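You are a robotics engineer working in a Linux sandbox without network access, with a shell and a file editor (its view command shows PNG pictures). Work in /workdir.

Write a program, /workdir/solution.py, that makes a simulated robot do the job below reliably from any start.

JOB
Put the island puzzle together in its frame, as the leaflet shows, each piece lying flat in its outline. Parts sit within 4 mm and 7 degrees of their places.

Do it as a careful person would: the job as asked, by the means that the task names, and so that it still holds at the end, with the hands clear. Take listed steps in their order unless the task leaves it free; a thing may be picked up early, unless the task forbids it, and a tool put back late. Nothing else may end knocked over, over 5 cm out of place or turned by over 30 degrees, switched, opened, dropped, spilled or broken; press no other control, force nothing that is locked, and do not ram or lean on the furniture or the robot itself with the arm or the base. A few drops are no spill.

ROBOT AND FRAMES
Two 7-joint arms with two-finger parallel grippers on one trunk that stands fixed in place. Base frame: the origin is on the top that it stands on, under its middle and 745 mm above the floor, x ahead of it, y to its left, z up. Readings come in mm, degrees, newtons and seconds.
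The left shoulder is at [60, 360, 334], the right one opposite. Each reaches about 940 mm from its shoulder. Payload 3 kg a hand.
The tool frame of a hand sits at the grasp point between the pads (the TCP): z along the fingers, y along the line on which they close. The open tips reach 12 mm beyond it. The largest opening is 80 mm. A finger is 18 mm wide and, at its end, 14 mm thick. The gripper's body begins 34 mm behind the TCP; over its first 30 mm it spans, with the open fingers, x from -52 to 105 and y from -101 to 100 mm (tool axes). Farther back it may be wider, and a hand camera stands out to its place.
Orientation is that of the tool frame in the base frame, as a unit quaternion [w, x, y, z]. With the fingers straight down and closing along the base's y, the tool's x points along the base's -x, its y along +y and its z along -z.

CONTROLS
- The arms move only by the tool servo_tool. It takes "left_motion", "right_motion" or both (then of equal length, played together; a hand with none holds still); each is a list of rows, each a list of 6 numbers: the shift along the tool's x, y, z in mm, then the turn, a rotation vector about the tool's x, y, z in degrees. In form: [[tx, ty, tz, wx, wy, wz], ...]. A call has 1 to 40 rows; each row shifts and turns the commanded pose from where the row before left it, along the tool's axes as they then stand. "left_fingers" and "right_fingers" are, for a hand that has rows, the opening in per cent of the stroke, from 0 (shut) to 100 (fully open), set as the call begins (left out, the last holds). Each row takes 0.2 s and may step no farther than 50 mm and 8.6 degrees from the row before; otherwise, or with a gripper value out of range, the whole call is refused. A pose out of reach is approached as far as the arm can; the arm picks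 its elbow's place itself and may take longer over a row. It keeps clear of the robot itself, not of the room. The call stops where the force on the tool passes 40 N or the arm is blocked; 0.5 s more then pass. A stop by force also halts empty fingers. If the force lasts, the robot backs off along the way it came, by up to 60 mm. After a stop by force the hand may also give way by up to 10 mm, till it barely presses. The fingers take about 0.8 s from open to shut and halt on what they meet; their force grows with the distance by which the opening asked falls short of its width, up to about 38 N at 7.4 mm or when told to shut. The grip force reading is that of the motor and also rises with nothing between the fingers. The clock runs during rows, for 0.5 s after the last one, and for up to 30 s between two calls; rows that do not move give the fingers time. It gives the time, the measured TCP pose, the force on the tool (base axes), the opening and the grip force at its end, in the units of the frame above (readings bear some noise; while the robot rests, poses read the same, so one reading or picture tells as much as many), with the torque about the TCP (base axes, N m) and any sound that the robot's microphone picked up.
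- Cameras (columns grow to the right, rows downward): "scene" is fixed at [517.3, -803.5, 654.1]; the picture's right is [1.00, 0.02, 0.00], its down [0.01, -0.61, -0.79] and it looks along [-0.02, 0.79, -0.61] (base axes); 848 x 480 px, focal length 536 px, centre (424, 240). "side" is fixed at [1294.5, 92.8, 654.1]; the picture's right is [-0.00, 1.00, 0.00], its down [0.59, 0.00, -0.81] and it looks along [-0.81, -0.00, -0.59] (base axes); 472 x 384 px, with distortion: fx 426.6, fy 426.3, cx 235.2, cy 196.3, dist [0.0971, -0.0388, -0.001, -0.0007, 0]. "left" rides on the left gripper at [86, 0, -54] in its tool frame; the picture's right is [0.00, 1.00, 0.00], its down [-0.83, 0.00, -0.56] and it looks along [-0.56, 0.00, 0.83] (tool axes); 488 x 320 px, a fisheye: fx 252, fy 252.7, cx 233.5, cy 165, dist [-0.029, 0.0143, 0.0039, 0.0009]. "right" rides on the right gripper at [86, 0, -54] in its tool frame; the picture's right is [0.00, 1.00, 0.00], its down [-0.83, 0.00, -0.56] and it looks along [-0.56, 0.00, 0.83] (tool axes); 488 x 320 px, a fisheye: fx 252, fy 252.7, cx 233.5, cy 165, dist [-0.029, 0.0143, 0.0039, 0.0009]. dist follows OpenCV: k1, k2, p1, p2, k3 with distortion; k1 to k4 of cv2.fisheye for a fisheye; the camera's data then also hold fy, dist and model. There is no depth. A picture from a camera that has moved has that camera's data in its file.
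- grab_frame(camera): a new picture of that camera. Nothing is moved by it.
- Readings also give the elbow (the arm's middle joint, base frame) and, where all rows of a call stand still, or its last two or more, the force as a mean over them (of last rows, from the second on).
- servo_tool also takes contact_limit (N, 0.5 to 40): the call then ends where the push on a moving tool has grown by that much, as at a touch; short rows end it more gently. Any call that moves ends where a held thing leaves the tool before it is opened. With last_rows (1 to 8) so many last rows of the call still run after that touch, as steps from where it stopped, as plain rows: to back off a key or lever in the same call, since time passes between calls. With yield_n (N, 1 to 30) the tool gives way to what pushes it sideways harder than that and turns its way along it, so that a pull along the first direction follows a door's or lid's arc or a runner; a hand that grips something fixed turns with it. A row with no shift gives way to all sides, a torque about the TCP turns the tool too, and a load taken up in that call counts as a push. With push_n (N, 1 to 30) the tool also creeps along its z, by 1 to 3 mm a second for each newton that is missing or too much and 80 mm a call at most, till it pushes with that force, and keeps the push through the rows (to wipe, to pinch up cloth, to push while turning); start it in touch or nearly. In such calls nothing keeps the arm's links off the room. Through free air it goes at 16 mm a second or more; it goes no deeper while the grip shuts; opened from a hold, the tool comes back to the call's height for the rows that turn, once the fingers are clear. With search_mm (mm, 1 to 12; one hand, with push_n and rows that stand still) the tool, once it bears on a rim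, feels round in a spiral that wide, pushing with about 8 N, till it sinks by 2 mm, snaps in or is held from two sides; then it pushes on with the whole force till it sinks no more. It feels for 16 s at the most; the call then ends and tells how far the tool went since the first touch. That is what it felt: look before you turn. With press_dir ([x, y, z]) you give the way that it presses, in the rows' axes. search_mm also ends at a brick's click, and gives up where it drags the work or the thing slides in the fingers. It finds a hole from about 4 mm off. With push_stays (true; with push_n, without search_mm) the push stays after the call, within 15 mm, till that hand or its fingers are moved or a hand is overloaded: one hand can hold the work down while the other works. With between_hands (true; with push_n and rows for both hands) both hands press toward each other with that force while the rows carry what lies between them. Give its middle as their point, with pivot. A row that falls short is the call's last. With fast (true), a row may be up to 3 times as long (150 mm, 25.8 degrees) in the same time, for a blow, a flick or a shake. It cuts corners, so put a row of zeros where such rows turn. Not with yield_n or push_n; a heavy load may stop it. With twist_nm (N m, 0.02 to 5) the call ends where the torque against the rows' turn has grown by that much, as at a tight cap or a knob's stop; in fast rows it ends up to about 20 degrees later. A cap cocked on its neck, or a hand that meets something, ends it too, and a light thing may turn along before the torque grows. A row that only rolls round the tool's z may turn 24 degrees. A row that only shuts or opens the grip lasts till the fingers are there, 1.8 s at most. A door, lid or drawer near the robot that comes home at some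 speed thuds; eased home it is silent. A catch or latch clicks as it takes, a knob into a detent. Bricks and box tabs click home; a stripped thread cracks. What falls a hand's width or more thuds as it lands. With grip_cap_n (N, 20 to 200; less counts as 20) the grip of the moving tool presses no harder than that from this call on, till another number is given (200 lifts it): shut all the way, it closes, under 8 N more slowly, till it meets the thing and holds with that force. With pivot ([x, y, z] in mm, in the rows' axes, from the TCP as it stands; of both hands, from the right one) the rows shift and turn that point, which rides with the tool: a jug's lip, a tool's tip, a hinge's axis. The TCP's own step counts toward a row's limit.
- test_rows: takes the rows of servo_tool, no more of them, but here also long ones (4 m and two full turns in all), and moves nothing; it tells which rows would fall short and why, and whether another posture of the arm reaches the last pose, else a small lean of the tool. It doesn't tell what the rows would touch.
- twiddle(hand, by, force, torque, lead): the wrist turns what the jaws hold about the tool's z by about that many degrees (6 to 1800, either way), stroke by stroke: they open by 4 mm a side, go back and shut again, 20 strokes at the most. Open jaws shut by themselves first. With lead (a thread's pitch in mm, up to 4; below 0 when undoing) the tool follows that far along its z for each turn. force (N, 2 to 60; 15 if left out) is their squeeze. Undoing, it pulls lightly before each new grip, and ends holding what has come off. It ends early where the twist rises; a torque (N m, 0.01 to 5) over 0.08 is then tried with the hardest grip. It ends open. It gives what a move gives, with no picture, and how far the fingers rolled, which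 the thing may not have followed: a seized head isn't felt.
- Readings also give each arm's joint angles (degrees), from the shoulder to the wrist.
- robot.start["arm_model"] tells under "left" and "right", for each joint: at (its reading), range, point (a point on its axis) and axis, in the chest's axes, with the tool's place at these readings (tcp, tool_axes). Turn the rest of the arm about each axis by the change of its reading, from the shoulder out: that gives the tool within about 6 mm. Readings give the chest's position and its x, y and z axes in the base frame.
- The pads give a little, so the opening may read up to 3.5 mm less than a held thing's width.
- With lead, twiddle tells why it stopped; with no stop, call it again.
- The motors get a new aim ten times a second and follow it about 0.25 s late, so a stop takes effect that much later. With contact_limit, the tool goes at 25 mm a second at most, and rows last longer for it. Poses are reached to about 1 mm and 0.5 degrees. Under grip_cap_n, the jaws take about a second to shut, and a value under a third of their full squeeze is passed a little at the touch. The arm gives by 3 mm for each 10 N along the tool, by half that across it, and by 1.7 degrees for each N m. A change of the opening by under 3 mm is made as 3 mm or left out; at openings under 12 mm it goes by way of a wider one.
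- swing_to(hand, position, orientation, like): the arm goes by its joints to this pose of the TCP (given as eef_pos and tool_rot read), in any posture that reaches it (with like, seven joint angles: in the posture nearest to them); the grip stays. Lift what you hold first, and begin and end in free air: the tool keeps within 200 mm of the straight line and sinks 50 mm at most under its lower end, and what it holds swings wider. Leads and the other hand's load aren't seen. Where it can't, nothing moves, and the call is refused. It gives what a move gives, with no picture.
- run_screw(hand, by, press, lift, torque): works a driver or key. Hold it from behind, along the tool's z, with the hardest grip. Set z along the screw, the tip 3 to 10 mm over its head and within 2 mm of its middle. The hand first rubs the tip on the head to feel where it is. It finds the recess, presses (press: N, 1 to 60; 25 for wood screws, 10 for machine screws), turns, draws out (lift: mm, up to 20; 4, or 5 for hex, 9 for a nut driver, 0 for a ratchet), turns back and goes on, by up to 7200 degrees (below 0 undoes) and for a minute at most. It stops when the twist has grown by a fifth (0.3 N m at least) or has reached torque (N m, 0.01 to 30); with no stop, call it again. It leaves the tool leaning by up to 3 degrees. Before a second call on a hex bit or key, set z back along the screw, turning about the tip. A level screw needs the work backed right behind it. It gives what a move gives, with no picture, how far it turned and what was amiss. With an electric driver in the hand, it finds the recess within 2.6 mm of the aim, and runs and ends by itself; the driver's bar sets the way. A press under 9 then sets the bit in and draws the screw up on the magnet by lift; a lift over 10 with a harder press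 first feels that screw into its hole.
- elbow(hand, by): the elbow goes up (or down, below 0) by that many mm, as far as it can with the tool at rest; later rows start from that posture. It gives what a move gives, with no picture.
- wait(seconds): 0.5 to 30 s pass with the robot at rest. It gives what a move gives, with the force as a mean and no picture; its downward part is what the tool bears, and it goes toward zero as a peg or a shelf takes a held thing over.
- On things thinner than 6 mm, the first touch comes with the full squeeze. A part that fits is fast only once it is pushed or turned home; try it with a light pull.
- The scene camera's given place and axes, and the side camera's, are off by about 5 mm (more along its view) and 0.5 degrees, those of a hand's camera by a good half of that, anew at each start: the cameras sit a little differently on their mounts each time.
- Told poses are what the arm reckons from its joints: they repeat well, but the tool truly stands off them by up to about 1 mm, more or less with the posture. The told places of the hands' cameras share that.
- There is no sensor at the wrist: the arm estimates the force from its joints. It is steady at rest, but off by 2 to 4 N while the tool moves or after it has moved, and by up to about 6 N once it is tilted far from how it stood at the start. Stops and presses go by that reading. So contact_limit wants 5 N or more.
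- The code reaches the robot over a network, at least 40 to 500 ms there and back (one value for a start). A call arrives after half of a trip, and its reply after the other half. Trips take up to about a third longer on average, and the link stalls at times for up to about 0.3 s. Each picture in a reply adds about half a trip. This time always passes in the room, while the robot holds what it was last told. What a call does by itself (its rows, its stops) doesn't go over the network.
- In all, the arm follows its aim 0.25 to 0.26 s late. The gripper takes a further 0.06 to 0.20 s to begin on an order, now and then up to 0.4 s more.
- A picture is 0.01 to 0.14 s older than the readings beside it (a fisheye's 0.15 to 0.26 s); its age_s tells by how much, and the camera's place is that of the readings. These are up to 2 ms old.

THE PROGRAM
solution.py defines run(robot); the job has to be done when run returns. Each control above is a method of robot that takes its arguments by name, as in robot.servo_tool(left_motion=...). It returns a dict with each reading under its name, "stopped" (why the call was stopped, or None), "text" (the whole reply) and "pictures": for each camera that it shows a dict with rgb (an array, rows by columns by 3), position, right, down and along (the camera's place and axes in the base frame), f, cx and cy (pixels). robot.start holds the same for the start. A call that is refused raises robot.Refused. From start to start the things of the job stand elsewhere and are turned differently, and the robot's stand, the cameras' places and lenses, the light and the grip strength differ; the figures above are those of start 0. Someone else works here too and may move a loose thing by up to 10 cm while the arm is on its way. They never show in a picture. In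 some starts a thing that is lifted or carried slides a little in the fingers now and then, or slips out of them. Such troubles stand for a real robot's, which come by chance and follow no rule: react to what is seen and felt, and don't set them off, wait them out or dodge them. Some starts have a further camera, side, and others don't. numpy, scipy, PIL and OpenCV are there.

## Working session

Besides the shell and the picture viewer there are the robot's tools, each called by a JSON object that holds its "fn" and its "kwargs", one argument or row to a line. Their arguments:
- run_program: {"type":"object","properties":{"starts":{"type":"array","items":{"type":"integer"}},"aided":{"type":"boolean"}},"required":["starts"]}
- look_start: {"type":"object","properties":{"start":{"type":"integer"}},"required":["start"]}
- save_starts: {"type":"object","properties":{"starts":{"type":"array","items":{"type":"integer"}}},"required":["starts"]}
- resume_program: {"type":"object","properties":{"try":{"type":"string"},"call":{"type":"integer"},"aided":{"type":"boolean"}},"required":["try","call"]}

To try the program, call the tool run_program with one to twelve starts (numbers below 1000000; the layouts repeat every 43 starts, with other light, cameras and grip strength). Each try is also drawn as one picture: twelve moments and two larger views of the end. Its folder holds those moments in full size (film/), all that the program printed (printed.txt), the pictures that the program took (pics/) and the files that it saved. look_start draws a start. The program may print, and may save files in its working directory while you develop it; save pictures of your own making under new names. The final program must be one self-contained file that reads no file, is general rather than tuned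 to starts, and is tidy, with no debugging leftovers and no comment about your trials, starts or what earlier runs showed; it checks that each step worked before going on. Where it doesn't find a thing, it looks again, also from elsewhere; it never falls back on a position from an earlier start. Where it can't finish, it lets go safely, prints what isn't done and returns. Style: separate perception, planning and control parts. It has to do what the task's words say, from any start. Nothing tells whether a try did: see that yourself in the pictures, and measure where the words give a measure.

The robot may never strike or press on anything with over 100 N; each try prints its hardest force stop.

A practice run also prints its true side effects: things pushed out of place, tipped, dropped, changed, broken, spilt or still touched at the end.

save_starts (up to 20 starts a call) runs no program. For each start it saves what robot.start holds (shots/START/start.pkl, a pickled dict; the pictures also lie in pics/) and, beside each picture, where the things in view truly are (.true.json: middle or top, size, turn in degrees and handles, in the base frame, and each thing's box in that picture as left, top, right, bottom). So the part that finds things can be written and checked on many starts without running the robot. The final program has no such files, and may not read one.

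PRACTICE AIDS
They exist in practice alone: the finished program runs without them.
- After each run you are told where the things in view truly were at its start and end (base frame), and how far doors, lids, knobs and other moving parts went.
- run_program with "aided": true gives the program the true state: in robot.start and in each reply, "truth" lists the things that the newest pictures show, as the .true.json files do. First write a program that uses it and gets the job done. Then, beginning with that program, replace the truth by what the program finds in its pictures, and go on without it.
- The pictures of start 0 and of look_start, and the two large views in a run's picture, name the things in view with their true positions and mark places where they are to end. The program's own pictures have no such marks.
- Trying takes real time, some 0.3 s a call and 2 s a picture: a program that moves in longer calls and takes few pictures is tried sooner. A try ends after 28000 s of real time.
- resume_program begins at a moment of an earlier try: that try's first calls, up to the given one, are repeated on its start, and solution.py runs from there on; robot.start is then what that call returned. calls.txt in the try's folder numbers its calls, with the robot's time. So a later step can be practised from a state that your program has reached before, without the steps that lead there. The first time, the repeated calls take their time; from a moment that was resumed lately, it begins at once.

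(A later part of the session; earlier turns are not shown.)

```bash
cd /workdir && cat src/c_planning.py src/d_control.py
```

```text
# ======================================================================================
# Planning
# ======================================================================================

# ---- The order of the pieces and their room in the frame -----------------------------

ENTRY_REACH = 5.0    # a piece may go down this far beside its place and slide in
AMPLE_ROOM = 3.0


def best_entry(puzzle, piece, placed):
    """The offset at which a piece goes down with the most room round it, and that room."""
    rows, gaps = [], []
    for other, normal, gap in puzzle.sides(piece):
        if other < 0 or other in placed:
            rows.append([*normal, *-normal, 1])
            gaps.append(gap + normal @ placed.get(other, np.zeros(2))[:2])
    x = linprog([0.02] * 4 + [-1], rows + [[0, 0, 0, 0, 1]], gaps + [AMPLE_ROOM],
                bounds=[(0, ENTRY_REACH)] * 4 + [(None, None)]).x
    return np.r_[x[:2] - x[2:4], 0.0], x[4]


def placing_order(puzzle):
    """The reverse of taking the puzzle apart from its middle, the loosest piece first."""
    rest, order = {piece: np.zeros(3) for piece in puzzle.pieces}, []
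    while rest:
        order.insert(0, max(rest, key=lambda piece: best_entry(puzzle, piece, rest)[1]
                            - norm(puzzle.middles[piece]) / 1000))
        del rest[order[0]]
    return order


def packing(puzzle, order):
    """Offsets, within their play, at which the pieces leave most room for those that follow."""
    rows, gaps = [], []
    for rank, piece in enumerate(order):
        for other, normal, gap in puzzle.sides(piece):
            row = np.zeros((len(order), 5))    # a piece's offset at rest and on entry, and its room
            row[piece, :2] = normal
            if other >= 0:
                row[other, :2] = -normal
            rows.append(np.r_[row.ravel(), 0])
            gaps.append(gap)
            if other not in order[rank:]:
                for own, least in ((1, 0), (0, 1)):
                    row[piece] = [0, 0, *normal, own]
                    rows.append(np.r_[row.ravel(), least])
                    gaps.append(gap)
    bounds = [(-3 * PLAY, 3 * PLAY)] * 2 + [(-ENTRY_REACH, ENTRY_REACH)] * 2 + [(0, AMPLE_ROOM)]
    x = linprog([0, 0, 0, 0, -0.1] * len(order) + [-1], rows, gaps,
                bounds=bounds * len(order) + bounds[-1:]).x
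    return at_height(x[:-1].reshape(-1, 5)[:, :2], 0.0)


# ---- The arms ------------------------------------------------------------------------

SHOULDER = np.array([60.0, -360.0, 334.0])    # of the right arm; the left is its mirror image
UPPER_ARM = np.array([82.5, 0.0, 316.0])
FOREARM = np.array([-82.5, 0.0, 384.0])
WRIST = np.array([-88.0, 0.0, 207.0])
MIRROR = {"right": np.eye(4), "left": np.diag([1.0, -1, 1, 1])}
JOINT_LOW = np.array([-164.0, -99, -164, 6, -164, -33, -209])
JOINT_HIGH = np.array([164.0, 99, 164, 174, 164, 179, 119])
PARKED = np.array([-35.0, -35, 0, 135, 0, 80, -45])
CAMERA = np.array([86.0, 0.0, -54.0])
UPRIGHT_LEAN = 27.0    # at this lean the free part of the hand's picture looks straight down

# Balls (x, y, z, radius) that cover the gripper's body, its camera and the wrist, in tool axes.
HAND_BALLS = np.array([
    [0, -80, -56, 22], [0, -40, -56, 22], [0, 40, -56, 22], [0, 80, -56, 22],
    [0, -68, -82, 36], [0, 68, -82, 36], [-34, -12, -50, 18], [-34, 12, -50, 18],
    [92, -10, -56, 17], [92, 10, -56, 17], [92, 0, -76, 30],
    [0, -50, -150, 50], [0, 50, -150, 50], [0, 0, -220, 62]], float)


def tool_axes(yaw, lean):
    """Fingers down, the camera's side turned to yaw + 180 and raised by lean."""
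    return turn_z(yaw) @ np.diag([-1.0, 1, -1]) @ turn_y(lean)


def chain(posture):
    """For postures of the right arm: the joints' axes, points on them, and the tool's pose."""
    axes, points = [], []
    rotation, point = np.eye(3), np.broadcast_to(SHOULDER, posture.shape[:-1] + (3,))
    for joint, link in enumerate([None, None, UPPER_ARM, FOREARM, None, WRIST, None]):
        rotation = rotation @ (turn_y if joint % 2 else turn_z)(posture[..., joint])
        axes.append(rotation[..., 2 - joint % 2])
        points.append(point)
        if link is not None:
            point = point + rotation @ link
    return np.stack(axes, -2), np.stack(points, -2), make_pose(rotation, point)


def tool_pose(hand, posture):
    return MIRROR[hand] @ chain(posture)[2] @ MIRROR[hand]


def joint_room(posture):
    return np.minimum(posture - JOINT_LOW, JOINT_HIGH - posture).min(-1)


def postures_for(hand, pose):
    """The postures that reach a pose, over the range of the last joint."""
    pose = MIRROR[hand] @ pose @ MIRROR[hand]
    q7 = np.arange(JOINT_LOW[6], JOINT_HIGH[6], 3.0)
    flange = pose[:3, :3] @ turn_z(-q7)
    wrist = pose[:3, 3] - SHOULDER - flange @ WRIST
    upper, fore = norm(UPPER_ARM), norm(FOREARM)
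    found = []
    with np.errstate(invalid="ignore"):
        bend = np.arccos(((wrist ** 2).sum(1) - upper ** 2 - fore ** 2) / (2 * upper * fore))
        q4 = np.degrees(bend + np.arctan2(*UPPER_ARM[::2]) - np.arctan2(*FOREARM[::2]))
        along = (turn_y(-q4) @ UPPER_ARM + FOREARM)[:, 2]
        local = np.einsum("nji,nj->ni", flange, wrist)
        spread = np.arccos(along / np.hypot(local[:, 0], local[:, 2]))
        for flip, back in product((1, -1), repeat=2):
            q6 = wrapped(np.degrees(flip * spread - np.arctan2(local[:, 0], local[:, 2])))
            across = np.einsum("nij,nj->ni", turn_y(q6), local)
            q5 = np.degrees(np.arctan2(across[:, 1], -across[:, 0]))
            rest = flange @ turn_y(-q6) @ turn_z(-q5) @ turn_y(-q4)
            shoulder = np.degrees([np.arctan2(back * rest[:, 1, 2], back * rest[:, 0, 2]),
                                   back * np.arccos(rest[:, 2, 2]),
                                   np.arctan2(back * rest[:, 2, 1], -back * rest[:, 2, 0])])
            found.append(np.column_stack([*shoulder, q4, q5, q6, q7]))
    found = np.concatenate(found)
    return found[joint_room(found) > 4]


def follow(hand, postures, paths):
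    """The postures (start, step, joint) that the servo takes along paths, and which keep up."""
    paths, taken = MIRROR[hand] @ paths @ MIRROR[hand], []
    keeps_up = np.ones(len(postures), bool)
    for aims in np.moveaxis(paths, 1, 0):
        before = postures
        for _ in range(3):
            axes, points, tool = chain(postures)
            levers = np.cross(axes, tool[:, None, :3, 3] - points) / 1000
            slopes = np.concatenate([levers, axes], -1)
            turn = np.cross(tool[:, :3, :3], aims[:, :3, :3], axis=1).sum(2) / 2
            error = np.hstack([(aims - tool)[:, :3, 3] / 1000, turn])[..., None]
            square = np.swapaxes(slopes, 1, 2) @ slopes + 1e-4 * np.eye(6)
            postures = postures + np.degrees(slopes @ np.linalg.solve(square, error))[..., 0]
        keeps_up &= (abs(error).max((1, 2)) < 0.001) & (abs(postures - before).max(1) < 20)
        keeps_up &= joint_room(postures) > 3
        taken.append(postures)
    return np.stack(taken, 1), keeps_up


def awkwardness(posture):
    """Small for a posture with the elbow up, well bent, and all joints far from their ends."""
    q = np.moveaxis(posture, -1, 0)
    return (abs(q[2]) / 60 + abs(q[4]) / 90 + np.maximum(55 - q[3], 0) / 10
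            + np.maximum(20 - joint_room(posture), 0) / 10)


def crowding(clearance):
    return np.where(clearance > 0, np.maximum(1 - clearance / 50, 0) * 3, np.inf)


def body_balls(hand, posture):
    """Middles and radii of balls that cover an arm: the hand's, then from the wrist up."""
    _, points, tool = chain(posture)
    elbow, wrist = points[..., 3:4, :], points[..., 4:5, :]
    middles = np.concatenate([
        HAND_BALLS[:, :3] @ np.swapaxes(tool[..., :3, :3], -1, -2) + tool[..., None, :3, 3],
        wrist + np.linspace(0, 1, 5)[:, None] * (elbow - wrist), (elbow + SHOULDER) / 2], -2)
    return middles @ MIRROR[hand][:3, :3], np.r_[HAND_BALLS[:, 3], 95, 100, 95, 100, 100, 90]


# ---- Ways among the things on the table ----------------------------------------------

TRAVEL_HEIGHT = FLOOR_TOP + 2 * THICKNESS + KNOB_HEIGHT + 10    # of a carried piece's top
LOOK_HEIGHT = 55.0                                              # of the hand over its grasp


@dataclass
class Stance:
    """A hand at a pose. For a grasp: the tool's pose on the piece, and where the piece goes."""
    cost: float
    hand: str
    pose: np.ndarray
    posture: np.ndarray
    grip: np.ndarray = None
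    goal: np.ndarray = None


def grip_pose(yaw, lean):
    """The tool on a knob, the finger tips just clear of the piece."""
    height = 3.0 + 8 * np.cos(np.radians(lean)) + 9 * abs(np.sin(np.radians(lean)))
    return make_pose(tool_axes(yaw, lean), [0, 0, height]) @ flat_pose(0, 0, -4)


def carry_ways(start, goal):
    """Ways (cost, poses) for a piece from above start to above goal, turning either way."""
    start, goal = (levelled(pose, max(TRAVEL_HEIGHT, pose[2, 3])) for pose in (start, goal))
    turn = wrapped(yaw_of(goal) - yaw_of(start))
    aside = unit((goal - start)[1::-1, 3] * [1, -1])
    for detour, turn in product((0, 90, -90), (turn, turn - np.copysign(360, turn))):
        middle = (start + goal)[:2, 3] / 2 + detour * aside
        via = flat_pose(*middle, TRAVEL_HEIGHT, yaw_of(start) + turn / 2)
        yield abs(detour) / 60 + abs(turn) / 180, [start, via, goal]


def resting_places(start, board, frame, taken):
    """Free, flat places toward the frame where a piece can be put down to be gripped anew.

    Taken lists the other pieces as (shape, pose).
    """
    radius = 50.0
    places = at_height(grid(frame[:2, 3], (400, 400), 10.0).reshape(-1, 2), 0.0)
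    local = transform(inv(frame), places)
    free = (outside_by(board, places) < -radius) & (outside_by(rectangle(FRAME_OUTER), local) > radius)
    free |= outside_by(rectangle(FRAME_INNER), local) < -radius
    free &= norm(places - start[:3, 3], axis=1) > radius
    for shape, pose in taken:
        free &= outside_by(shape, transform(inv(pose), places)) > radius
    places, chosen = places[free], []
    for pull in (3.0, 1.0, 0.5):
        if len(places):
            lengths = cdist(places, [start[:3, 3], frame[:3, 3]]) ** 2 @ [1, pull]
            chosen.append(places[lengths.argmin()])
            places = places[norm(places - chosen[-1], axis=1) > radius]
    return [flat_pose(x, y, THICKNESS + (FLOOR_TOP if in_frame else BOARD_TOP), yaw_of(start) + turn)
            for x, y, z in chosen for turn in (0, -50, 50)
            for in_frame in [outside_by(rectangle(FRAME_INNER), transform(inv(frame), [x, y, z])) < 0]]


class Planner:
    """Chooses hands, postures and ways that keep clear of everything known."""

    YAWS = np.arange(0.0, 360.0, 15.0)
    LEANS = (18, 8, 0, 27, -10, -16, -22)    # the first shows a held piece best
    MAST = (((0, 0, 100), (-150, 0, 950), 45), ((-80, 0, 95), (40, 0, 95), 42),
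            ((0, 0, 0), (0, 0, 35), 58))
    BASE_RADIUS = 103.0
    LEAFLET_MARGIN = 25.0

    def __init__(self, postures, leaflet, knobs):
        self.postures, self.leaflet, self.knobs = postures, leaflet, np.reshape(knobs, (-1, 3))

    def leaflet_distance(self, points):
        if self.leaflet is None:
            return points[..., 2] - LEAFLET_SLOPE[2] - self.LEAFLET_MARGIN
        local = transform(inv(self.leaflet), points)
        section = np.array([[0, 0], [LEAFLET_DEPTH, 0], LEAFLET_SLOPE[1:]])
        beside = np.min([distance_to_segment(local[..., 1:], a, b)
                         for a, b in combinations(section, 2)], 0)
        beside *= outside_by(section, local[..., 1:]) > 0
        beyond = np.maximum(abs(local[..., 0]) - LEAFLET_HALF_WIDTH, 0)
        return np.hypot(beside, beyond) - self.LEAFLET_MARGIN

    def clearance(self, hand, posture):
        """The room round an arm while the other is parked. Room over low things counts fourfold."""
        middles, radii = body_balls(hand, posture)
        room = [self.leaflet_distance(middles) - radii]
        room += [distance_to_segment(middles, np.array(a), np.array(b)) - radius - radii
                 for a, b, radius in self.MAST]
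        for side in HANDS:
            shoulder = transform(MIRROR[side], SHOULDER)
            gap = distance_to_segment(middles, shoulder * [1, 1, 0], shoulder) - radii
            if side == hand:
                gap = gap[..., :len(HAND_BALLS)]
            else:
                others, sizes = body_balls(side, PARKED)
                room.append((norm(middles[..., None, :] - others[-10:], axis=-1)
                             - sizes[-10:]).min(-1) - radii - 40)
            room.append(gap - self.BASE_RADIUS)
        low = middles[..., 2] - FLOOR_TOP - THICKNESS
        near = low - radii < 45
        if len(self.knobs):
            low[near] = np.minimum(low[near], cdist(middles[near], self.knobs).min(1) - 12)
        room.append(4 * (low - radii))
        return np.concatenate(room, -1).min(-1)

    def stances(self, hand, pose, cost=0.0, grip=None):
        """The best posture for a pose in each of the wrist's ways of lying."""
        postures = postures_for(hand, pose)
        costs = awkwardness(postures) + abs(postures - self.postures[hand]).sum(1) / 300
        postures, costs = postures[costs < 12], costs[costs < 12]
        costs += crowding(self.clearance(hand, postures)) + cost
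        kinds = np.round(postures[:, 4] / 130)
        chosen = [np.where(kinds == kind, costs, np.inf).argmin()
                  for kind in set(kinds[np.isfinite(costs)])]
        return [Stance(costs[i], hand, pose, postures[i], grip) for i in chosen]

    def viewpoints(self, target, distance, hands=HANDS, yaw=None, lean=UPRIGHT_LEAN):
        """Stances that look at a place from a distance, those nearest to yaw and lean first."""
        found = []
        for hand, turn, extra in product(hands, self.YAWS, (0, -14, 14, -28)):
            axes = tool_axes((yaw or 0.0) + turn, lean + extra)
            eye = target - distance * (axes @ turn_y(-UPRIGHT_LEAN))[:, 2]
            cost = abs(extra) / 10 + (0 if yaw is None else abs(wrapped(turn)) / 15)
            found += self.stances(hand, make_pose(axes, eye - axes @ CAMERA), cost)
        return sorted(found, key=lambda stance: stance.cost)

    def path_costs(self, hand, postures, paths):
        taken, keeps_up = follow(hand, postures, paths)
        costs, taken = np.full(len(postures), np.inf), taken[keeps_up]
        costs[keeps_up] = (crowding(self.clearance(hand, taken).min(1)) + awkwardness(taken).max(1)
                           + awkwardness(taken[:, -1]))
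        return costs

    def grasps(self, start, goals):
        """Stances over a piece from which it can be taken to one of goals, the best first."""
        found = []
        for hand in HANDS:
            stances = []
            for yaw, lean in product(self.YAWS, self.LEANS):
                grip = grip_pose(yaw, lean)
                stances += self.stances(hand, raised(start @ grip, LOOK_HEIGHT),
                                        abs(lean - self.LEANS[0]) / 12, grip)
            if not stances:
                continue
            grips = np.array([stance.grip for stance in stances])[:, None]
            postures = np.array([stance.posture for stance in stances])
            for goal in goals:
                for extra, way in carry_ways(start, goal):
                    if extra < 1.5 or len(found) < 5:
                        path = steps_along([raised(start, LOOK_HEIGHT), start, *way, goal], 30, 10)
                        costs = self.path_costs(hand, postures, path @ grips) + extra
                        found += [replace(stance, cost=stance.cost + cost, goal=goal)
                                  for stance, cost in zip(stances, costs) if cost < np.inf]
        return sorted(found, key=lambda stance: stance.cost)

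    def carry(self, hand, grip, start, goal):
        """The tool's way with a held piece to above goal, or None."""
        best_cost, best = np.inf, None
        for extra, way in carry_ways(start, goal):
            path = steps_along([start, *way, goal], 30, 10) @ grip
            cost = self.path_costs(hand, self.postures[hand][None], path[None])[0] + extra
            if cost < best_cost:
                best_cost, best = cost, [pose @ grip for pose in way]
        return best

    def swing_cost(self, hand, a, b):
        """The cost of going from one posture to another with all joints moving evenly."""
        share = np.linspace(0, 1, int(abs(b - a)[:6].max() / 3) + 8)
        postures = a + share[:, None] * (b - a)
        places, room = tool_pose(hand, postures)[:, :3, 3], self.clearance(hand, postures)
        from_ends = cdist(places, places[[0, -1]]).min(1)
        lowest = min(places[0, 2], places[-1, 2], 80) - 3 + np.minimum(from_ends / 10, 25)
        if (places[:, 2] < lowest).any() or room.min() < min(0, room[0] - 1):
            return np.inf
        return 1 + abs(b - a).max() / 100 + np.maximum(1 - room / 40, 0).mean() * 4

    def route(self, hand, goal):
        """Postures to swing through with an empty hand, the last being goal, or None."""
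        nodes = [self.postures[hand], goal]
        for end in nodes[:2]:
            pose = tool_pose(hand, end)
            for height in (pose[2, 3] + 80, max(pose[2, 3] + 40, 400)):
                path = steps_along([pose, raised(pose, height - pose[2, 3])], 25, 10)
                taken, keeps_up = follow(hand, end[None], path[None])
                nodes += list(taken[keeps_up, -1])
            bearing = np.degrees(np.arctan2(*(chain(end)[2][:3, 3] - SHOULDER)[1::-1]))
            nodes += [np.r_[bearing, PARKED[1:6], end[6]], np.r_[bearing, 5, 0, 125, 0, 50, end[6]]]
        nodes = nodes[:2] + [node for node in nodes[2:] + [PARKED]
                             if self.clearance(hand, node) > 5 and joint_room(node) > 3]
        costs = [[self.swing_cost(hand, a, b) if i != j and j > 0 and i != 1 else np.inf
                  for j, b in enumerate(nodes)] for i, a in enumerate(nodes)]
        _, previous = dijkstra(np.array(costs), indices=0, return_predecessors=True)
        route, node = [], 1
        while node > 0:
            route.insert(0, nodes[node])
            node = previous[node]
        return route if node == 0 else None


# ======================================================================================
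# Control
# ======================================================================================

BRISK, STEADY, CAREFUL, CREEPING = (35, 8), (20, 7), (5, 2), (1.2, 0.6)    # mm and degrees a row
OPEN, AJAR, SHUT = 50, 34, 0                                               # per cent of the stroke
TOUCH_FORCE = 6.0


class Mishap(Exception):
    """A step has not worked."""


class Control:
    """Moves the hands and keeps the latest readings."""

    def __init__(self, robot):
        self.robot, self.readings = robot, robot.start
        self.aims = {hand: self.pose(hand) for hand in HANDS}

    def pose(self, hand):
        rotation = Rotation.from_quat(np.roll(self.readings[f"{hand}_tool_rot"], -1))
        return make_pose(rotation.as_matrix(), self.readings[f"{hand}_eef_pos"])

    def posture(self, hand):
        return np.array(self.readings[f"{hand}_joint angles"], float)

    def opening(self, hand):
        return self.readings[f"{hand}_opening"]

    def holds_knob(self, hand):
        return abs(self.opening(hand) - 2 * KNOB_RADIUS) < 5

    def picture(self, camera):
        return self.robot.grab_frame(camera=camera)["pictures"][camera]

    def servo(self, hand, rows, **options):
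        self.readings = self.robot.servo_tool(**{f"{hand}_motion": rows}, **options)
        return not self.readings["stopped"]

    def set_fingers(self, hand, opening):
        self.servo(hand, [[0.0] * 6] * 4, **{f"{hand}_fingers": opening})

    def move(self, hand, poses, pace, guarded=False):
        """Go straight through poses and come to rest. Tells whether the hand got there."""
        steps = [self.aims[hand], *steps_along([self.aims[hand], *poses], *pace)]
        rows = [step_between(a, b).tolist() for a, b in zip(steps, steps[1:])] + [[0.0] * 6] * 3
        options = {"contact_limit": TOUCH_FORCE} if guarded else {}
        arrived = all(self.servo(hand, rows[i:i + 40], **options) for i in range(0, len(rows), 40))
        arrived = arrived and is_near(self.pose(hand), poses[-1], 4, 2)
        self.aims[hand] = poses[-1] if arrived else self.pose(hand)
        return arrived

    def rise(self, hand, height, pace=BRISK):
        """Go straight up to a height, if below it."""
        lack = height - self.aims[hand][2, 3]
        return lack <= 0 or self.move(hand, [raised(self.aims[hand], lack)], pace)

    def trim(self, hand, pose, tolerance):
        """Take out the sideways error that the readings show at a pose."""
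        for _ in range(4):
            error = step_between(np.eye(4), make_pose(pose[:3, :3] @ self.pose(hand)[:3, :3].T,
                                                      (pose - self.pose(hand))[:3, 3]))
            if norm(error[:2]) + 0.6 * abs(error[5]) < tolerance:
                return
            self.aims[hand] = self.pose(hand)
            self.move(hand, [pose], CREEPING)

    def swing(self, hand, route, pose):
        """Go by the joints through a route of postures, the last of which reaches pose."""
        stops = []
        for a, b in zip([self.posture(hand), *route], route):
            stops += list(np.linspace(a, b, int(abs(b - a)[:6].max() / 70) + 2)[1:])
        for posture in stops:
            aim = pose if posture is stops[-1] else tool_pose(hand, posture)
            orientation = np.roll(Rotation.from_matrix(aim[:3, :3]).as_quat(), 1)
            try:
                self.readings = self.robot.swing_to(hand=hand, position=aim[:3, 3].tolist(),
                                                    orientation=orientation.tolist(),
                                                    like=posture.tolist())
            except self.robot.Refused as refusal:
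                raise Mishap(f"the {hand} arm may not swing: {refusal}") from None
            arrived = not self.readings["stopped"] and is_near(self.pose(hand), aim, 6, 3)
            self.aims[hand] = aim if arrived else self.pose(hand)
            if not arrived:
                raise Mishap(f"the {hand} arm was stopped on its way")
        self.readings = self.robot.wait(seconds=0.6)
```

```bash
cd /workdir && cat src/e_job.py; cat dev/build.sh dev/log.py
```

```text
# ======================================================================================
# The job
# ======================================================================================

SAFE_HEIGHT = 400.0
ATTEMPTS = 6    # for each piece


class Job:
    """What is known of the table, and the steps of the work."""

    def __init__(self, robot):
        self.control = Control(robot)
        self.first_pictures = robot.start["pictures"]
        self.fixed_cameras = [camera for camera in self.first_pictures if camera not in HANDS]
        self.corrections = {camera: np.eye(4) for camera in self.first_pictures}
        self.gains = {camera: np.ones(3) for camera in self.first_pictures}
        self.frame = self.leaflet = self.board = self.puzzle = self.finder = self.packing = None
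        self.loose = {}     # piece: its pose
        self.placed = {}    # piece: its offset from its place
        self.leads = []     # places where something like a piece was glimpsed

    # ---- Getting about and looking ----

    def others(self, piece=None):
        """The poses of all known pieces but one."""
        poses = {other: self.frame @ self.puzzle.seat(other, offset)
                 for other, offset in self.placed.items()}
        return {other: pose for other, pose in {**poses, **self.loose}.items() if other != piece}

    def planner(self, piece=None):
        knobs = [transform(pose, [0, 0, KNOB_HEIGHT - KNOB_RADIUS])
                 for pose in self.others(piece).values()]
        return Planner({hand: self.control.posture(hand) for hand in HANDS}, self.leaflet, knobs)

    def park(self, hand):
        if abs(self.control.posture(hand) - PARKED).max() > 12:
            route = self.planner().route(hand, PARKED)
            if route is None:
                raise Mishap(f"the {hand} arm has no free way back")
            self.control.swing(hand, route, tool_pose(hand, PARKED))

    def go_to(self, stances):
        """Take up the first of stances to which there is a way, with the other arm parked."""
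        reason = "no arm has a way there"
        for stance in stances[:8]:
            route = self.planner().route(stance.hand, stance.posture)
            if route is None:
                continue
            self.park(HANDS[stance.hand == HANDS[0]])
            try:
                self.control.swing(stance.hand, route, stance.pose)
                return stance
            except Mishap as mishap:
                reason = mishap
        raise Mishap(reason)

    def view(self, camera, picture=None):
        hand = (self.control.pose(camera), self.control.opening(camera)) if camera in HANDS else ()
        return View(picture or self.control.picture(camera), self.corrections[camera],
                    self.gains[camera], *hand)

    def look_at(self, target, distance, **wishes):
        hand = self.go_to(self.planner().viewpoints(target, distance, **wishes)).hand
        return self.view(hand)

    # ---- Getting to know the workplace ----

    def find_workplace(self):
        """Find the frame, the leaflet and the board, first from afar and then from above."""
        for hand in HANDS:
            if not self.control.rise(hand, SAFE_HEIGHT):
                raise Mishap(f"the {hand} hand cannot rise")
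        views = [self.view(camera, self.first_pictures[camera]) for camera in self.fixed_cameras]
        for hand in HANDS:
            self.park(hand)
        self.frame = find_frame(views)
        for y in (0, -300, 300):
            if self.frame is None:
                self.frame = find_frame([self.look_at(np.r_[TABLE_MIDDLE[0], y, 0], 520)])
        if self.frame is None:
            raise Mishap("the frame is not to be seen")
        views = [View(view.picture, np.eye(4), colour_gains(view, self.frame)) for view in views]
        leaflet = find_leaflet(views, self.frame)
        facing = yaw_of(self.frame if leaflet is None else leaflet) - 90
        for turn in (0, 180, 90, -90):
            view = self.look_at(self.frame[:3, 3], 520, yaw=facing + turn)
            frame = find_frame([view])
            if frame is not None:
                self.frame = frame
                views.append(View(view.picture, np.eye(4), colour_gains(view, frame),
                                  view.tool, view.opening))
                self.leaflet = find_leaflet(views, frame)
                if self.leaflet is not None:
                    self.board = find_board(views, frame)
                    return views
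        raise Mishap("the frame and the leaflet are not to be made out")

    def sight_frame(self, hand, turn, lean, distance):
        """A view of the frame and the frame's pose in it, or None."""
        view = self.look_at(self.frame[:3, 3], distance, hands=[hand],
                            yaw=yaw_of(self.frame) + turn, lean=lean)
        if self.gains[hand].std() == 0:
            self.gains[hand] = colour_gains(view, self.frame)
            view = self.view(hand, view.picture)
        fit = fit_frame(view, self.frame, (10, 10, 6, 1, 1, 5), (14, 8, 4, 2))
        fit = fit_frame(view, fit.pose, (3, 3, 3, 1, 1, 1), (4, 3, 2, 2), self.puzzle)
        return (view, fit.pose) if fit.support > 0.7 else None

    def study_frame(self, hand):
        """Look at the frame from several sides to read its outlines and calibrate the camera."""
        sightings = []
        for turn, lean, distance in ((-90, 27, 270), (-150, 15, 200), (0, 10, 200), (70, 20, 190),
                                     (90, 27, 290), (-90, 20, 310), (-45, 15, 220), (30, 27, 220)):
            sighting = self.sight_frame(hand, turn, lean, distance)
            if sighting is None:
                continue
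            sightings.append(sighting)
            self.puzzle = self.puzzle or read_outlines(*sighting)
            self.corrections[hand], self.frame, spread = calibrate(sightings, sighting[1])
            if self.puzzle and len(sightings) >= 4 and spread < 0.8:
                return sightings
        raise Mishap(f"the {hand} camera does not show the frame clearly")

    def prepare(self):
        views = self.find_workplace()
        sightings = [sighting for hand in HANDS for sighting in self.study_frame(hand)]
        self.puzzle = refine_outlines(self.puzzle, sightings)
        self.finder = PieceFinder(self.puzzle)
        for view in views:
            self.leads += self.finder.spots(view, self.frame, self.placed)
        for view, _ in sightings:
            self.note_pieces(view)
        self.search(self.puzzle.pieces)

    # ---- Keeping track of the pieces ----

    def note_pieces(self, view):
        """Enter the loose pieces that a view shows beyond doubt. Gives their numbers."""
        missing = [piece for piece in self.puzzle.pieces if piece not in self.placed]
        found = {}
        for spot in self.finder.spots(view, self.frame, self.placed):
            fits = self.finder.recognise(view, spot, missing, self.frame, self.placed)
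            piece, fit = fits[0]
            rival = max([other.support for name, other in fits
                         if name != piece or not is_near(other.pose, fit.pose, 20, 25)], default=0)
            if fit.seen > 0.9 and fit.support > max(0.75, rival + 0.07, found.get(piece, 0)):
                found[piece] = fit.support
                self.loose[piece] = rested(view, self.puzzle, piece, fit.pose)
            else:
                self.leads.append(spot)
        return list(found)

    def search(self, pieces):
        """Follow the leads, then sweep the table, until pieces are all found."""
        sweep = [transform(self.frame, [x, y, 0])[:2]
                 for x in (0, -220, -420, 220, 420) for y in (-100, 130)]
        visited = [np.full(2, np.inf)]
        while set(pieces) - set(self.others()) and len(visited) < 30:
            known = [pose[:2, 3] for pose in self.loose.values()] + visited
            self.leads = [lead for lead in self.leads if cdist([lead], known).min() > 40
                          and outside_by(self.board, lead) < 200]
            if not self.leads and not sweep:
                return
            if self.leads:
                company = (cdist(self.leads, self.leads) < 90).sum(1)
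                visited.append(self.leads[company.argmax()])
            else:
                visited.append(sweep.pop(0))
            try:
                self.note_pieces(self.look_at(np.r_[visited[-1], BOARD_TOP], 240))
            except Mishap as mishap:
                print(f"A place cannot be looked at: {mishap}.")

    def track_frame(self, view, held=None):
        """The frame's pose as this view shows it."""
        for reaches in ((6, 4, 3, 2, 2), (24, 16, 8, 4, 3, 2, 2)):
            fit = fit_frame(view, self.frame, (4, 4, 1, 0.3, 0.3, 2), reaches, self.puzzle,
                            self.placed, held)
            if fit.support > 0.4:
                self.frame = levelled(fit.pose, FLOOR_TOP)
                return fit.pose
        raise Mishap("the frame is not where it was")

    def check_seat(self, view, frame, piece):
        """Measure a piece in the frame. Tells whether it lies flat in its outline."""
        guess = frame @ self.puzzle.seat(piece, self.placed[piece])
        fit = fit_piece(view, self.puzzle, piece, guess, (2, 2, 0.1, 0.1, 0.1, 2), (4, 3, 2, 2))
        offset = self.puzzle.offset(piece, inv(frame) @ fit.pose)
        seated = fit.support > 0.4 and norm(offset[:2]) < 3.2 and abs(offset[2]) < 5
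        if seated:
            self.placed[piece] = offset
        return seated

    # ---- Moving a piece ----

    def choose_grasps(self, piece):
        """Grasps that take a piece to its place, or else to where it can be gripped anew."""
        planner, start = self.planner(piece), self.loose[piece]
        direct = planner.grasps(start, [self.frame @ self.puzzle.seat(piece)])
        grasps = [replace(grasp, goal=None) for grasp in direct]
        if not direct or direct[0].cost > 7:
            taken = [(self.puzzle.shapes[other], pose) for other, pose in self.others(piece).items()]
            places = resting_places(start, self.board, self.frame, taken)
            grasps += [replace(grasp, cost=grasp.cost + 3) for grasp in planner.grasps(start, places)]
        return sorted(grasps, key=lambda grasp: grasp.cost)

    def approach(self, piece):
        """Bring a hand over a piece and make sure that the piece still lies there."""
        for _ in range(4):
            self.search([piece])
            if piece not in self.loose:
                raise Mishap("it is not to be found")
            grasp = self.go_to(self.choose_grasps(piece))
            self.control.set_fingers(grasp.hand, OPEN)
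            expected = self.loose.pop(piece)
            if piece not in self.note_pieces(self.view(grasp.hand)):
                self.leads.append(expected[:2, 3])
            elif is_near(self.loose[piece], expected, 12, 12):
                return grasp
        raise Mishap("it is not where it was seen")

    def measure_grip(self, view, piece, grip, measured=True):
        fit = fit_held(view, self.puzzle, piece, grip, measured)
        if fit.support < 0.3:
            raise Mishap("it is not to be made out in the hand")
        return inv(fit.pose) @ view.tool

    def pick_up(self, piece, hand, grip):
        """Grip a piece's knob and lift it. Gives the grip as it has turned out."""
        control, start = self.control, self.loose[piece]
        if not (control.move(hand, [raised(start @ grip, 28)], STEADY)
                and control.move(hand, [start @ grip], CAREFUL, guarded=True)):
            raise Mishap("the fingers did not get down to its knob")
        control.set_fingers(hand, SHUT)
        if not control.holds_knob(hand):
            raise Mishap("the fingers missed its knob")
        hold = inv(control.pose(hand)) @ start
        hold[1, 3] = 0.0
        lifted = raised(start @ grip, max(TRAVEL_HEIGHT - start[2, 3], 15))
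        if not (control.move(hand, [lifted], STEADY) and control.holds_knob(hand)):
            raise Mishap("it did not come up with the hand")
        return self.measure_grip(self.view(hand), piece, inv(hold), measured=False)

    def carry(self, piece, hand, grip, goal):
        start = self.control.aims[hand] @ inv(grip)
        way = self.planner(piece).carry(hand, grip, start, goal)
        if way is None:
            raise Mishap("there is no way to carry it")
        if not (self.control.move(hand, way, STEADY) and self.control.holds_knob(hand)):
            raise Mishap("it did not arrive with the hand")

    def let_go(self, hand):
        self.control.set_fingers(hand, AJAR)
        self.control.move(hand, [raised(self.control.aims[hand], LOOK_HEIGHT + 15)], STEADY)

    def put_down(self, piece, hand, grip, goal):
        """Set a piece down at a resting place."""
        grip = self.measure_grip(self.view(hand), piece, grip)
        if self.control.move(hand, [raised(goal @ grip, 5)], CAREFUL, guarded=True):
            self.control.move(hand, [raised(goal @ grip, -0.5)], CREEPING, guarded=True)
        self.let_go(hand)
        self.loose[piece] = goal

    def sight_entry(self, piece, hand, grip):
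        """Measure the held piece and the frame in one picture. Gives the grip and the frame."""
        view = self.view(hand)
        grip = self.measure_grip(view, piece, grip)
        return grip, self.track_frame(view, (piece, view.tool @ inv(grip)))

    def insert(self, piece, hand, grip):
        """Lower a piece where it has most room, slide it into its place and let go."""
        control, hover = self.control, THICKNESS + 4
        entry, room = best_entry(self.puzzle, piece, self.placed)

        def tool_at(offset, height):
            return raised(frame @ self.puzzle.seat(piece, offset), height) @ grip

        grip, frame = self.sight_entry(piece, hand, grip)
        for nudge in np.array([[0, 0, 0], [1, 0, 0], [-1, 0, 0], [0, 1, 0], [0, -1, 0]]):
            if not control.move(hand, [tool_at(entry, hover)], CAREFUL, guarded=not nudge.any()):
                raise Mishap("something is in the way over its place")
            grip, frame = self.sight_entry(piece, hand, grip)
            control.trim(hand, tool_at(entry + nudge, hover), max(room / 4, 0.35))
            if control.move(hand, [tool_at(entry + nudge, 1.5)], CREEPING, guarded=True):
                break
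        else:
            raise Mishap("it does not go in")
        rest = entry if len(self.placed) == len(self.puzzle.pieces) - 1 else self.packing[piece]
        if not control.move(hand, [tool_at(rest, 1.0)], CREEPING, guarded=True):
            rest = self.puzzle.offset(piece, inv(frame) @ control.pose(hand) @ inv(grip))
        control.move(hand, [tool_at(rest, -0.3)], CREEPING, guarded=True)
        self.let_go(hand)
        self.placed[piece] = rest
        del self.loose[piece]
        view = self.view(hand)
        frame = self.track_frame(view)
        for other, _, _ in self.puzzle.sides(piece):
            if other in self.placed:
                self.check_seat(view, frame, other)
        if not self.check_seat(view, frame, piece):
            print("NOT SEATED", piece)

    def place(self, piece):
        """Take a piece one step on: to its place, or to a resting place on the way."""
        grasp = self.approach(piece)
        grip = self.pick_up(piece, grasp.hand, grasp.grip)
        if grasp.goal is None:
            self.carry(piece, grasp.hand, grip, self.frame @ self.puzzle.seat(piece))
            self.insert(piece, grasp.hand, grip)
        else:
            self.carry(piece, grasp.hand, grip, grasp.goal)
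            self.put_down(piece, grasp.hand, grip, grasp.goal)

    def recover(self):
        """Set down whatever a hand holds and lift the hands clear."""
        for hand in HANDS:
            pose = self.control.pose(hand)
            if pose[2, 3] < 150:
                self.leads.append(pose[:2, 3])
            if self.control.holds_knob(hand):
                self.control.move(hand, [raised(pose, 22 - pose[2, 3])], CREEPING, guarded=True)
            if self.control.opening(hand) < 20:
                self.control.set_fingers(hand, AJAR)
            self.control.rise(hand, 100, STEADY)

    def assemble(self):
        order = placing_order(self.puzzle)
        self.packing = packing(self.puzzle, order)
        for piece in order:
            for _ in range(ATTEMPTS):
                if piece in self.placed:
                    break
                try:
                    self.place(piece)
                except Mishap as mishap:
                    print(f"Piece {piece}: {mishap}.")
                    self.loose.pop(piece, None)
                    self.recover()
        for turn in (-90, 90):
            view = self.look_at(self.frame[:3, 3], 250, yaw=yaw_of(self.frame) + turn)
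            frame = self.track_frame(view)
            print([self.check_seat(view, frame, piece) for piece in list(self.placed)])


def run(robot):
    job = Job(robot)
    try:
        job.prepare()
        job.assemble()
    except Mishap as mishap:
        print(f"Stopped: {mishap}.")
        job.recover()
cd /workdir; cat src/[a-e]_*.py > dev/sol.py; cp dev/sol.py solution.py; [ -n "$1" ] && cat dev/$1.py >> solution.py; true


# ---- dev logging (not in the final file)
import pickle as _pk, time as _time, traceback as _tb
np.set_printoptions(suppress=True, precision=2, linewidth=200)
_LOG = []; _VIEWS = []; _J = [None]; _EV = []
def _log(*a):
    j = _J[0]; _LOG.append(f"[{j.control.readings['time_s'] if j else 0:7.1f} v{len(_VIEWS)-1}] " + " ".join(str(x) for x in a))
def _p6(p): return np.r_[p[:3, 3], yaw_of(p), tilt_of(p)]
def _wrap(owner, name, after):
    old = owner[name] if isinstance(owner, dict) else getattr(owner, name)
    def new(*a, **k):
        try: r = old(*a, **k)
        except Mishap as m:
            _log('MISHAP in', name, m); raise
        after(r, *a, **k); return r
    if isinstance(owner, dict): owner[name] = new
    else: setattr(owner, name, new)
def _view(r, j, cam, picture=None):
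    pic = dict(r.picture); pic['rgb'] = cv2.imencode('.png', pic['rgb'])[1]
    _VIEWS.append(dict(cam=cam, picture=pic, corr=j.corrections[cam], gains=r.gains, tool=r.tool, opening=r.opening, frame=j.frame, placed=dict(j.placed), loose=dict(j.loose)))
_wrap(Job, 'view', _view)
def _mv(r, c, h, poses, pace, guarded=False):
    R = c.readings; _log('  move', h, poses[-1][:3, 3], 'err', (c.pose(h) - poses[-1])[:3, 3], round(norm(step_between(c.pose(h), poses[-1])[3:]), 2), 'F', R[h + '_ft_force'], R[h + '_opening'], 'g' * guarded, '' if r else 'SHORT', R['stopped'] or '')
_wrap(Control, 'move', _mv)
_wrap(Control, 'swing', lambda r, c, h, route, pose: _log('  swing', h, len(route), pose[:3, 3], c.posture(h), 'dq', abs(c.posture(h) - route[-1]).max().round(1)))
_wrap(Control, 'set_fingers', lambda r, c, h, o: _log('  fingers', h, o, c.opening(h), c.readings[h + '_gripper_force'], c.readings[h + '_ft_force']))
def _sv(r, c, *a, **k):
    for l in c.readings['text'].split('\n'):
        if 'sound' in l.lower() or 'heard' in l.lower(): _log('SOUND', l)
_wrap(Control, 'servo', _sv)
_wrap(Job, 'go_to', lambda r, j, s: _log('goto', r.hand, 'cost', round(r.cost, 1), 'of', len(s), 'lean', round(np.degrees(np.arcsin(r.pose[2, 0]))), '' if r.goal is None else ('STAGE', r.goal[:3, 3])))
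_wrap(Job, 'note_pieces', lambda r, j, v: _log('noted', r, 'known', len(j.others())))
_wrap(Job, 'approach', lambda r, j, p: _log('approached', p, _p6(j.loose[p])))
_wrap(Job, 'find_workplace', lambda r, j: _log('frame', _p6(j.frame), 'leaflet', transform(j.leaflet, [0, 96, 0]), yaw_of(j.leaflet)))
_G = globals()
_wrap(_G, 'calibrate', lambda r, s, g: _log('calib', step_between(np.eye(4), r[0]), _p6(r[1]), round(r[2], 2)))
_wrap(_G, 'fit_frame', lambda r, v, g, *a, **k: _log('  framefit', step_between(g, r.pose), round(r.support, 2), round(r.seen, 2)))
def _fh(r, v, pz, p, grip, m):
    _VIEWS[-1]['held'] = (p, grip, m); _log('  held', p, step_between(v.tool @ inv(grip), r.pose), 'intool', (inv(v.tool) @ r.pose)[:3, 3], round(r.support, 2), round(r.seen, 2))
_wrap(_G, 'fit_held', _fh)
_LAST = [None]
_wrap(_G, 'fit_piece', lambda r, *a, **k: _LAST.__setitem__(0, r))
_wrap(Job, 'check_seat', lambda r, j, v, f, p: _log('seat', p, r, j.placed.get(p), 'want', j.packing[p][:2], round(_LAST[0].support, 2)))
_wrap(Job, 'sight_entry', lambda r, j, p, h, g: _log('entry', p, *best_entry(j.puzzle, p, j.placed)))
_wrap(Job, '__init__', lambda r, j, robot: _J.__setitem__(0, j))
_run = run
def run(robot):
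    t = _time.time()
    try: _run(robot)
    except Exception: print(_tb.format_exc()[-1500:])
    j = _J[0]
    open('log.txt', 'w').write("\n".join(_LOG) + "\n")
    _pk.dump(dict(views=_VIEWS, corners=j.puzzle and j.puzzle.corners, leaflet=j.leaflet, board=j.board), open('views.pkl', 'wb'))
    print('robot s', j.control.readings['time_s'], 'real s', round(_time.time() - t), 'views', len(_VIEWS), 'short', sum('SHORT' in l for l in _LOG), 'mishaps', sum('MISHAP' in l for l in _LOG))
```

```bash
cd /workdir && cat dev/t8.py dev/rv.py dev/draw.py dev/mont.py dev/truthp.py dev/t7.py
```

```text
from rv import *
import sys
R=Run(8);pz=R.pz;MARG=float(sys.argv[1])
pz.prints=[Edges.around(inset(s,MARG)) for s in pz.shapes]
def behind_knob(eye,points):
    top=-eye*[1,1,0]*KNOB_HEIGHT/(eye[2]-KNOB_HEIGHT)
    return distance_to_segment(points,np.zeros(3),top)<KNOB_RADIUS+3
def learn(view,shape,pose):
    points=at_height(grid((0,0),(48,48),2.0).reshape(-1,2),0.)
    points=points[(outside_by(shape,points)<-3)&~behind_knob(transform(inv(pose),view.eye),points)&view.sees(transform(pose,points))]
    ring=turn_z(np.arange(0,360,30.))[...,0]
    normals=-unit(view.sample(view.paint,transform(pose,points[:,None]+1.5*ring))@ring)
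    marks=Edges(points,normals,np.zeros(len(points),bool))
    _,_,offsets,scale=trace(view,marks,pose,3)
    marks.points=points+normals*(offsets/scale)[:,None]
    marks=marks.only(abs(offsets/scale)<1)
    a,b=view.sample(view.paint/view.light,transform(pose,np.stack([marks.points-1.2*marks.normals,marks.points+1.2*marks.normals])))
    return marks.only(a-b>0.08)
marks={};ims=[];out=[]
for i,d in enumerate(R.V):
    if 'held' in d and not d['held'][2]:
        p,grip,_=d['held'];v=R.view(i-1);k=fit_piece(v,pz,p,d['loose'][p],(3,3,3,3,3,3),(4,3,2,2));P=rested(v,pz,p,k.pose)
        marks[p]=learn(v,pz.shapes[p],P);ims.append(draw(v,[(transform(P,marks[p].points),(255,255,255))],2,(P[:3,3],80)))
        print(p,'z free',round(k.pose[2,3],2),round(k.support,2),len(marks[p].points))
        for j in range(i,i+3):
            v=R.view(j);g=v.tool@inv(grip);eye=transform(inv(g),v.eye);e=pz.prints[p]
            near=((eye-e.points)*e.normals).sum(1)/eye[2]*THICKNESS>1.0
            e=Edges.join([e.only(near|(j==i)),marks[p].only(~behind_knob(eye,marks[p].points))])
            if j==i: g=fit_edges(v,e,g,(1,1,.3,1,1,4)).pose;grip=inv(g)@v.tool
            s=fit_edges(v,e,g,(.01,)*6,(2,));k=fit_edges(v,e,g,(3,3,2,3,3,8),(8,5,3,2,2))
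            dd=np.r_[(inv(v.tool)@(k.pose-g))[:3,3],step_between(g,k.pose)[3:]];out.append(dd)
            print('   ',j,(inv(v.tool)@g)[:3,3],round(s.support,2),round(k.support,2),dd,round(k.seen*len(e.points)))
out=np.array(out).reshape(-1,3,6);print(out.mean(0));print(out.std(0))
mont(ims,5);pickle.dump({p:(m.points,m.normals) for p,m in marks.items()},open('marks.pkl','wb'))
from draw import *
from mont import mont
import pickle,glob,time
np.set_printoptions(suppress=True,precision=2,linewidth=190)
class Run:
    def __init__(s,n):
        s.dir=glob.glob(f'/workdir/runs/{n:03d}_*')[0];D=pickle.load(open(s.dir+'/views.pkl','rb'));s.V=D['views'];s.pz=D['corners'] and Puzzle(D['corners']);s.leaflet=D['leaflet'];s.board=D['board']
    def view(s,i):
        d=s.V[i];p=dict(d['picture']);p['rgb']=cv2.imdecode(p['rgb'],1);return View(p,d['corr'],d['gains'],d['tool'],d['opening'])
    def im(s,i): return s.view(i).picture['rgb'][...,::-1].copy()
def g3(a): return cv2.cvtColor(np.clip(a,0,255).astype(np.uint8),cv2.COLOR_GRAY2BGR)
def lab(im,t):
    im=np.ascontiguousarray(im);cv2.putText(im,str(t),(4,16),0,.5,(255,255,255),1,cv2.LINE_AA);return im
from sol import *
def draw(view,items,sc=3,crop=None):
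    im=cv2.resize(view.picture['rgb'][...,::-1],None,fx=sc,fy=sc,interpolation=cv2.INTER_CUBIC)
    for pts,col in items:
        for p in view.project(pts): cv2.circle(im,tuple((((p+.5)*sc-.5)*8).round().astype(int).tolist()),6,col,-1,cv2.LINE_AA,3)
    if crop is not None:
        c=(view.project(crop[0])*sc).astype(int);r=crop[1]*sc;im=np.pad(im,((r,r),(r,r),(0,0)))[c[1]:c[1]+2*r,c[0]:c[0]+2*r]
    return im
def piece_pts(pz,i,T,col=(0,255,255)):
    a=np.radians(np.arange(0,360,30));c=np.c_[np.cos(a),np.sin(a)]*6.5
    return [(transform(T,pz.prints[i].points),col),(transform(T,at_height(pz.shapes[i],-THICKNESS)),(0,255,0)),(transform(T,at_height(c,KNOB_HEIGHT)),(255,255,255)),(transform(T,at_height(c,0)),(255,0,255))]
import sys,cv2,numpy as np
def mont(ims,cols,sc=1,out='/workdir/v/a.png'):
    ims=[cv2.resize(i,None,fx=sc,fy=sc,interpolation=cv2.INTER_CUBIC if sc>1 else cv2.INTER_AREA) for i in ims]
    h=max(i.shape[0] for i in ims);w=max(i.shape[1] for i in ims)
    rows=(len(ims)+cols-1)//cols
    M=np.zeros((rows*h,cols*w,3),np.uint8)
    for k,i in enumerate(ims): M[k//cols*h:k//cols*h+i.shape[0],k%cols*w:k%cols*w+i.shape[1]]=i
    cv2.imwrite(out,M)
if __name__=='__main__':
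    mont([cv2.imread(f) for f in sys.argv[3:]],int(sys.argv[1]),float(sys.argv[2]))
from sol import *
from common import *
np.set_printoptions(suppress=True,precision=1,linewidth=170)
pz=Puzzle(pickle.load(open('/workdir/dev/corners.pkl','rb')))
def layout(s):
    d,th=load(s);T=[x for x in th if x['name']=='puzzle frame'][0];F=flat_pose(*T['centre'][:2],FLOOR_TOP,T['yaw'])
    V=[View(p,np.eye(4),np.ones(3)) for k,p in d['pictures'].items() if k in('scene','side')]
    TL=[x for x in th if 'leaflet' in x['name']]
    L=flat_pose(*TL[0]['centre'][:2],0,TL[0]['yaw'])@flat_pose(0,-96,0) if TL else find_leaflet([View(v.picture,np.eye(4),colour_gains(v,F)) for v in V],F)
    P={}
    for t in th:
        if 'piece' in t['name']:
            p=min(pz.pieces,key=lambda p:norm(np.ptp(pz.shapes[p],axis=0)-t['size'][:2]))
            c=(pz.shapes[p].min(0)+pz.shapes[p].max(0))/2
            P[p]=flat_pose(*t['centre'][:2],t['centre'][2]-6,t['yaw'])@flat_pose(*-c,0)
    return F,L,P
from truthp import *
import sys,time
order=placing_order(pz);print(order);print(packing(pz,order)[order].T)
for s in map(int,sys.argv[1:]):
    F,L,P=layout(s);post={h:PARKED for h in HANDS};print('start',s,len(P))
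    placed=[]
    for p in order:
        if p not in P: continue
        st=P.pop(p);kn=[transform(x,[0,0,13]) for x in list(P.values())+[F@pz.seat(k) for k in placed]]
        pl=Planner(post,L,kn);t=time.time();G=pl.grasps(st,F@pz.seat(p));t1=time.time();placed.append(p)
        r=norm(st[:2,3]-SHOULDER[:2])
        if not G: print('  ',p,st[:3,3],round(r),'NONE');continue
        g=G[0];R=pl.route(g.hand,g.posture)
        lean=np.degrees(np.arcsin(g.grip[2,0]))
        print('  ',p,st[:3,3],round(r),len(G),g.hand,round(g.cost,1),round(lean),g.posture.round(),R and len(R),round(t1-t,1),round(time.time()-t1,1))
        post={h:PARKED for h in HANDS};post[g.hand]=g.posture
        pl=Planner(post,L,kn);q=follow(g.hand,g.posture[None],(steps_along([raised(st,55),st],30,10)@g.grip)[None])[0][0,-1];post[g.hand]=q
        w=pl.carry(g.hand,g.grip,st,F@pz.seat(p))
        post[g.hand]=follow(g.hand,q[None],steps_along([st@g.grip]+w+[raised(w[-1],50)],30,10)[None])[0][0,-1]
```

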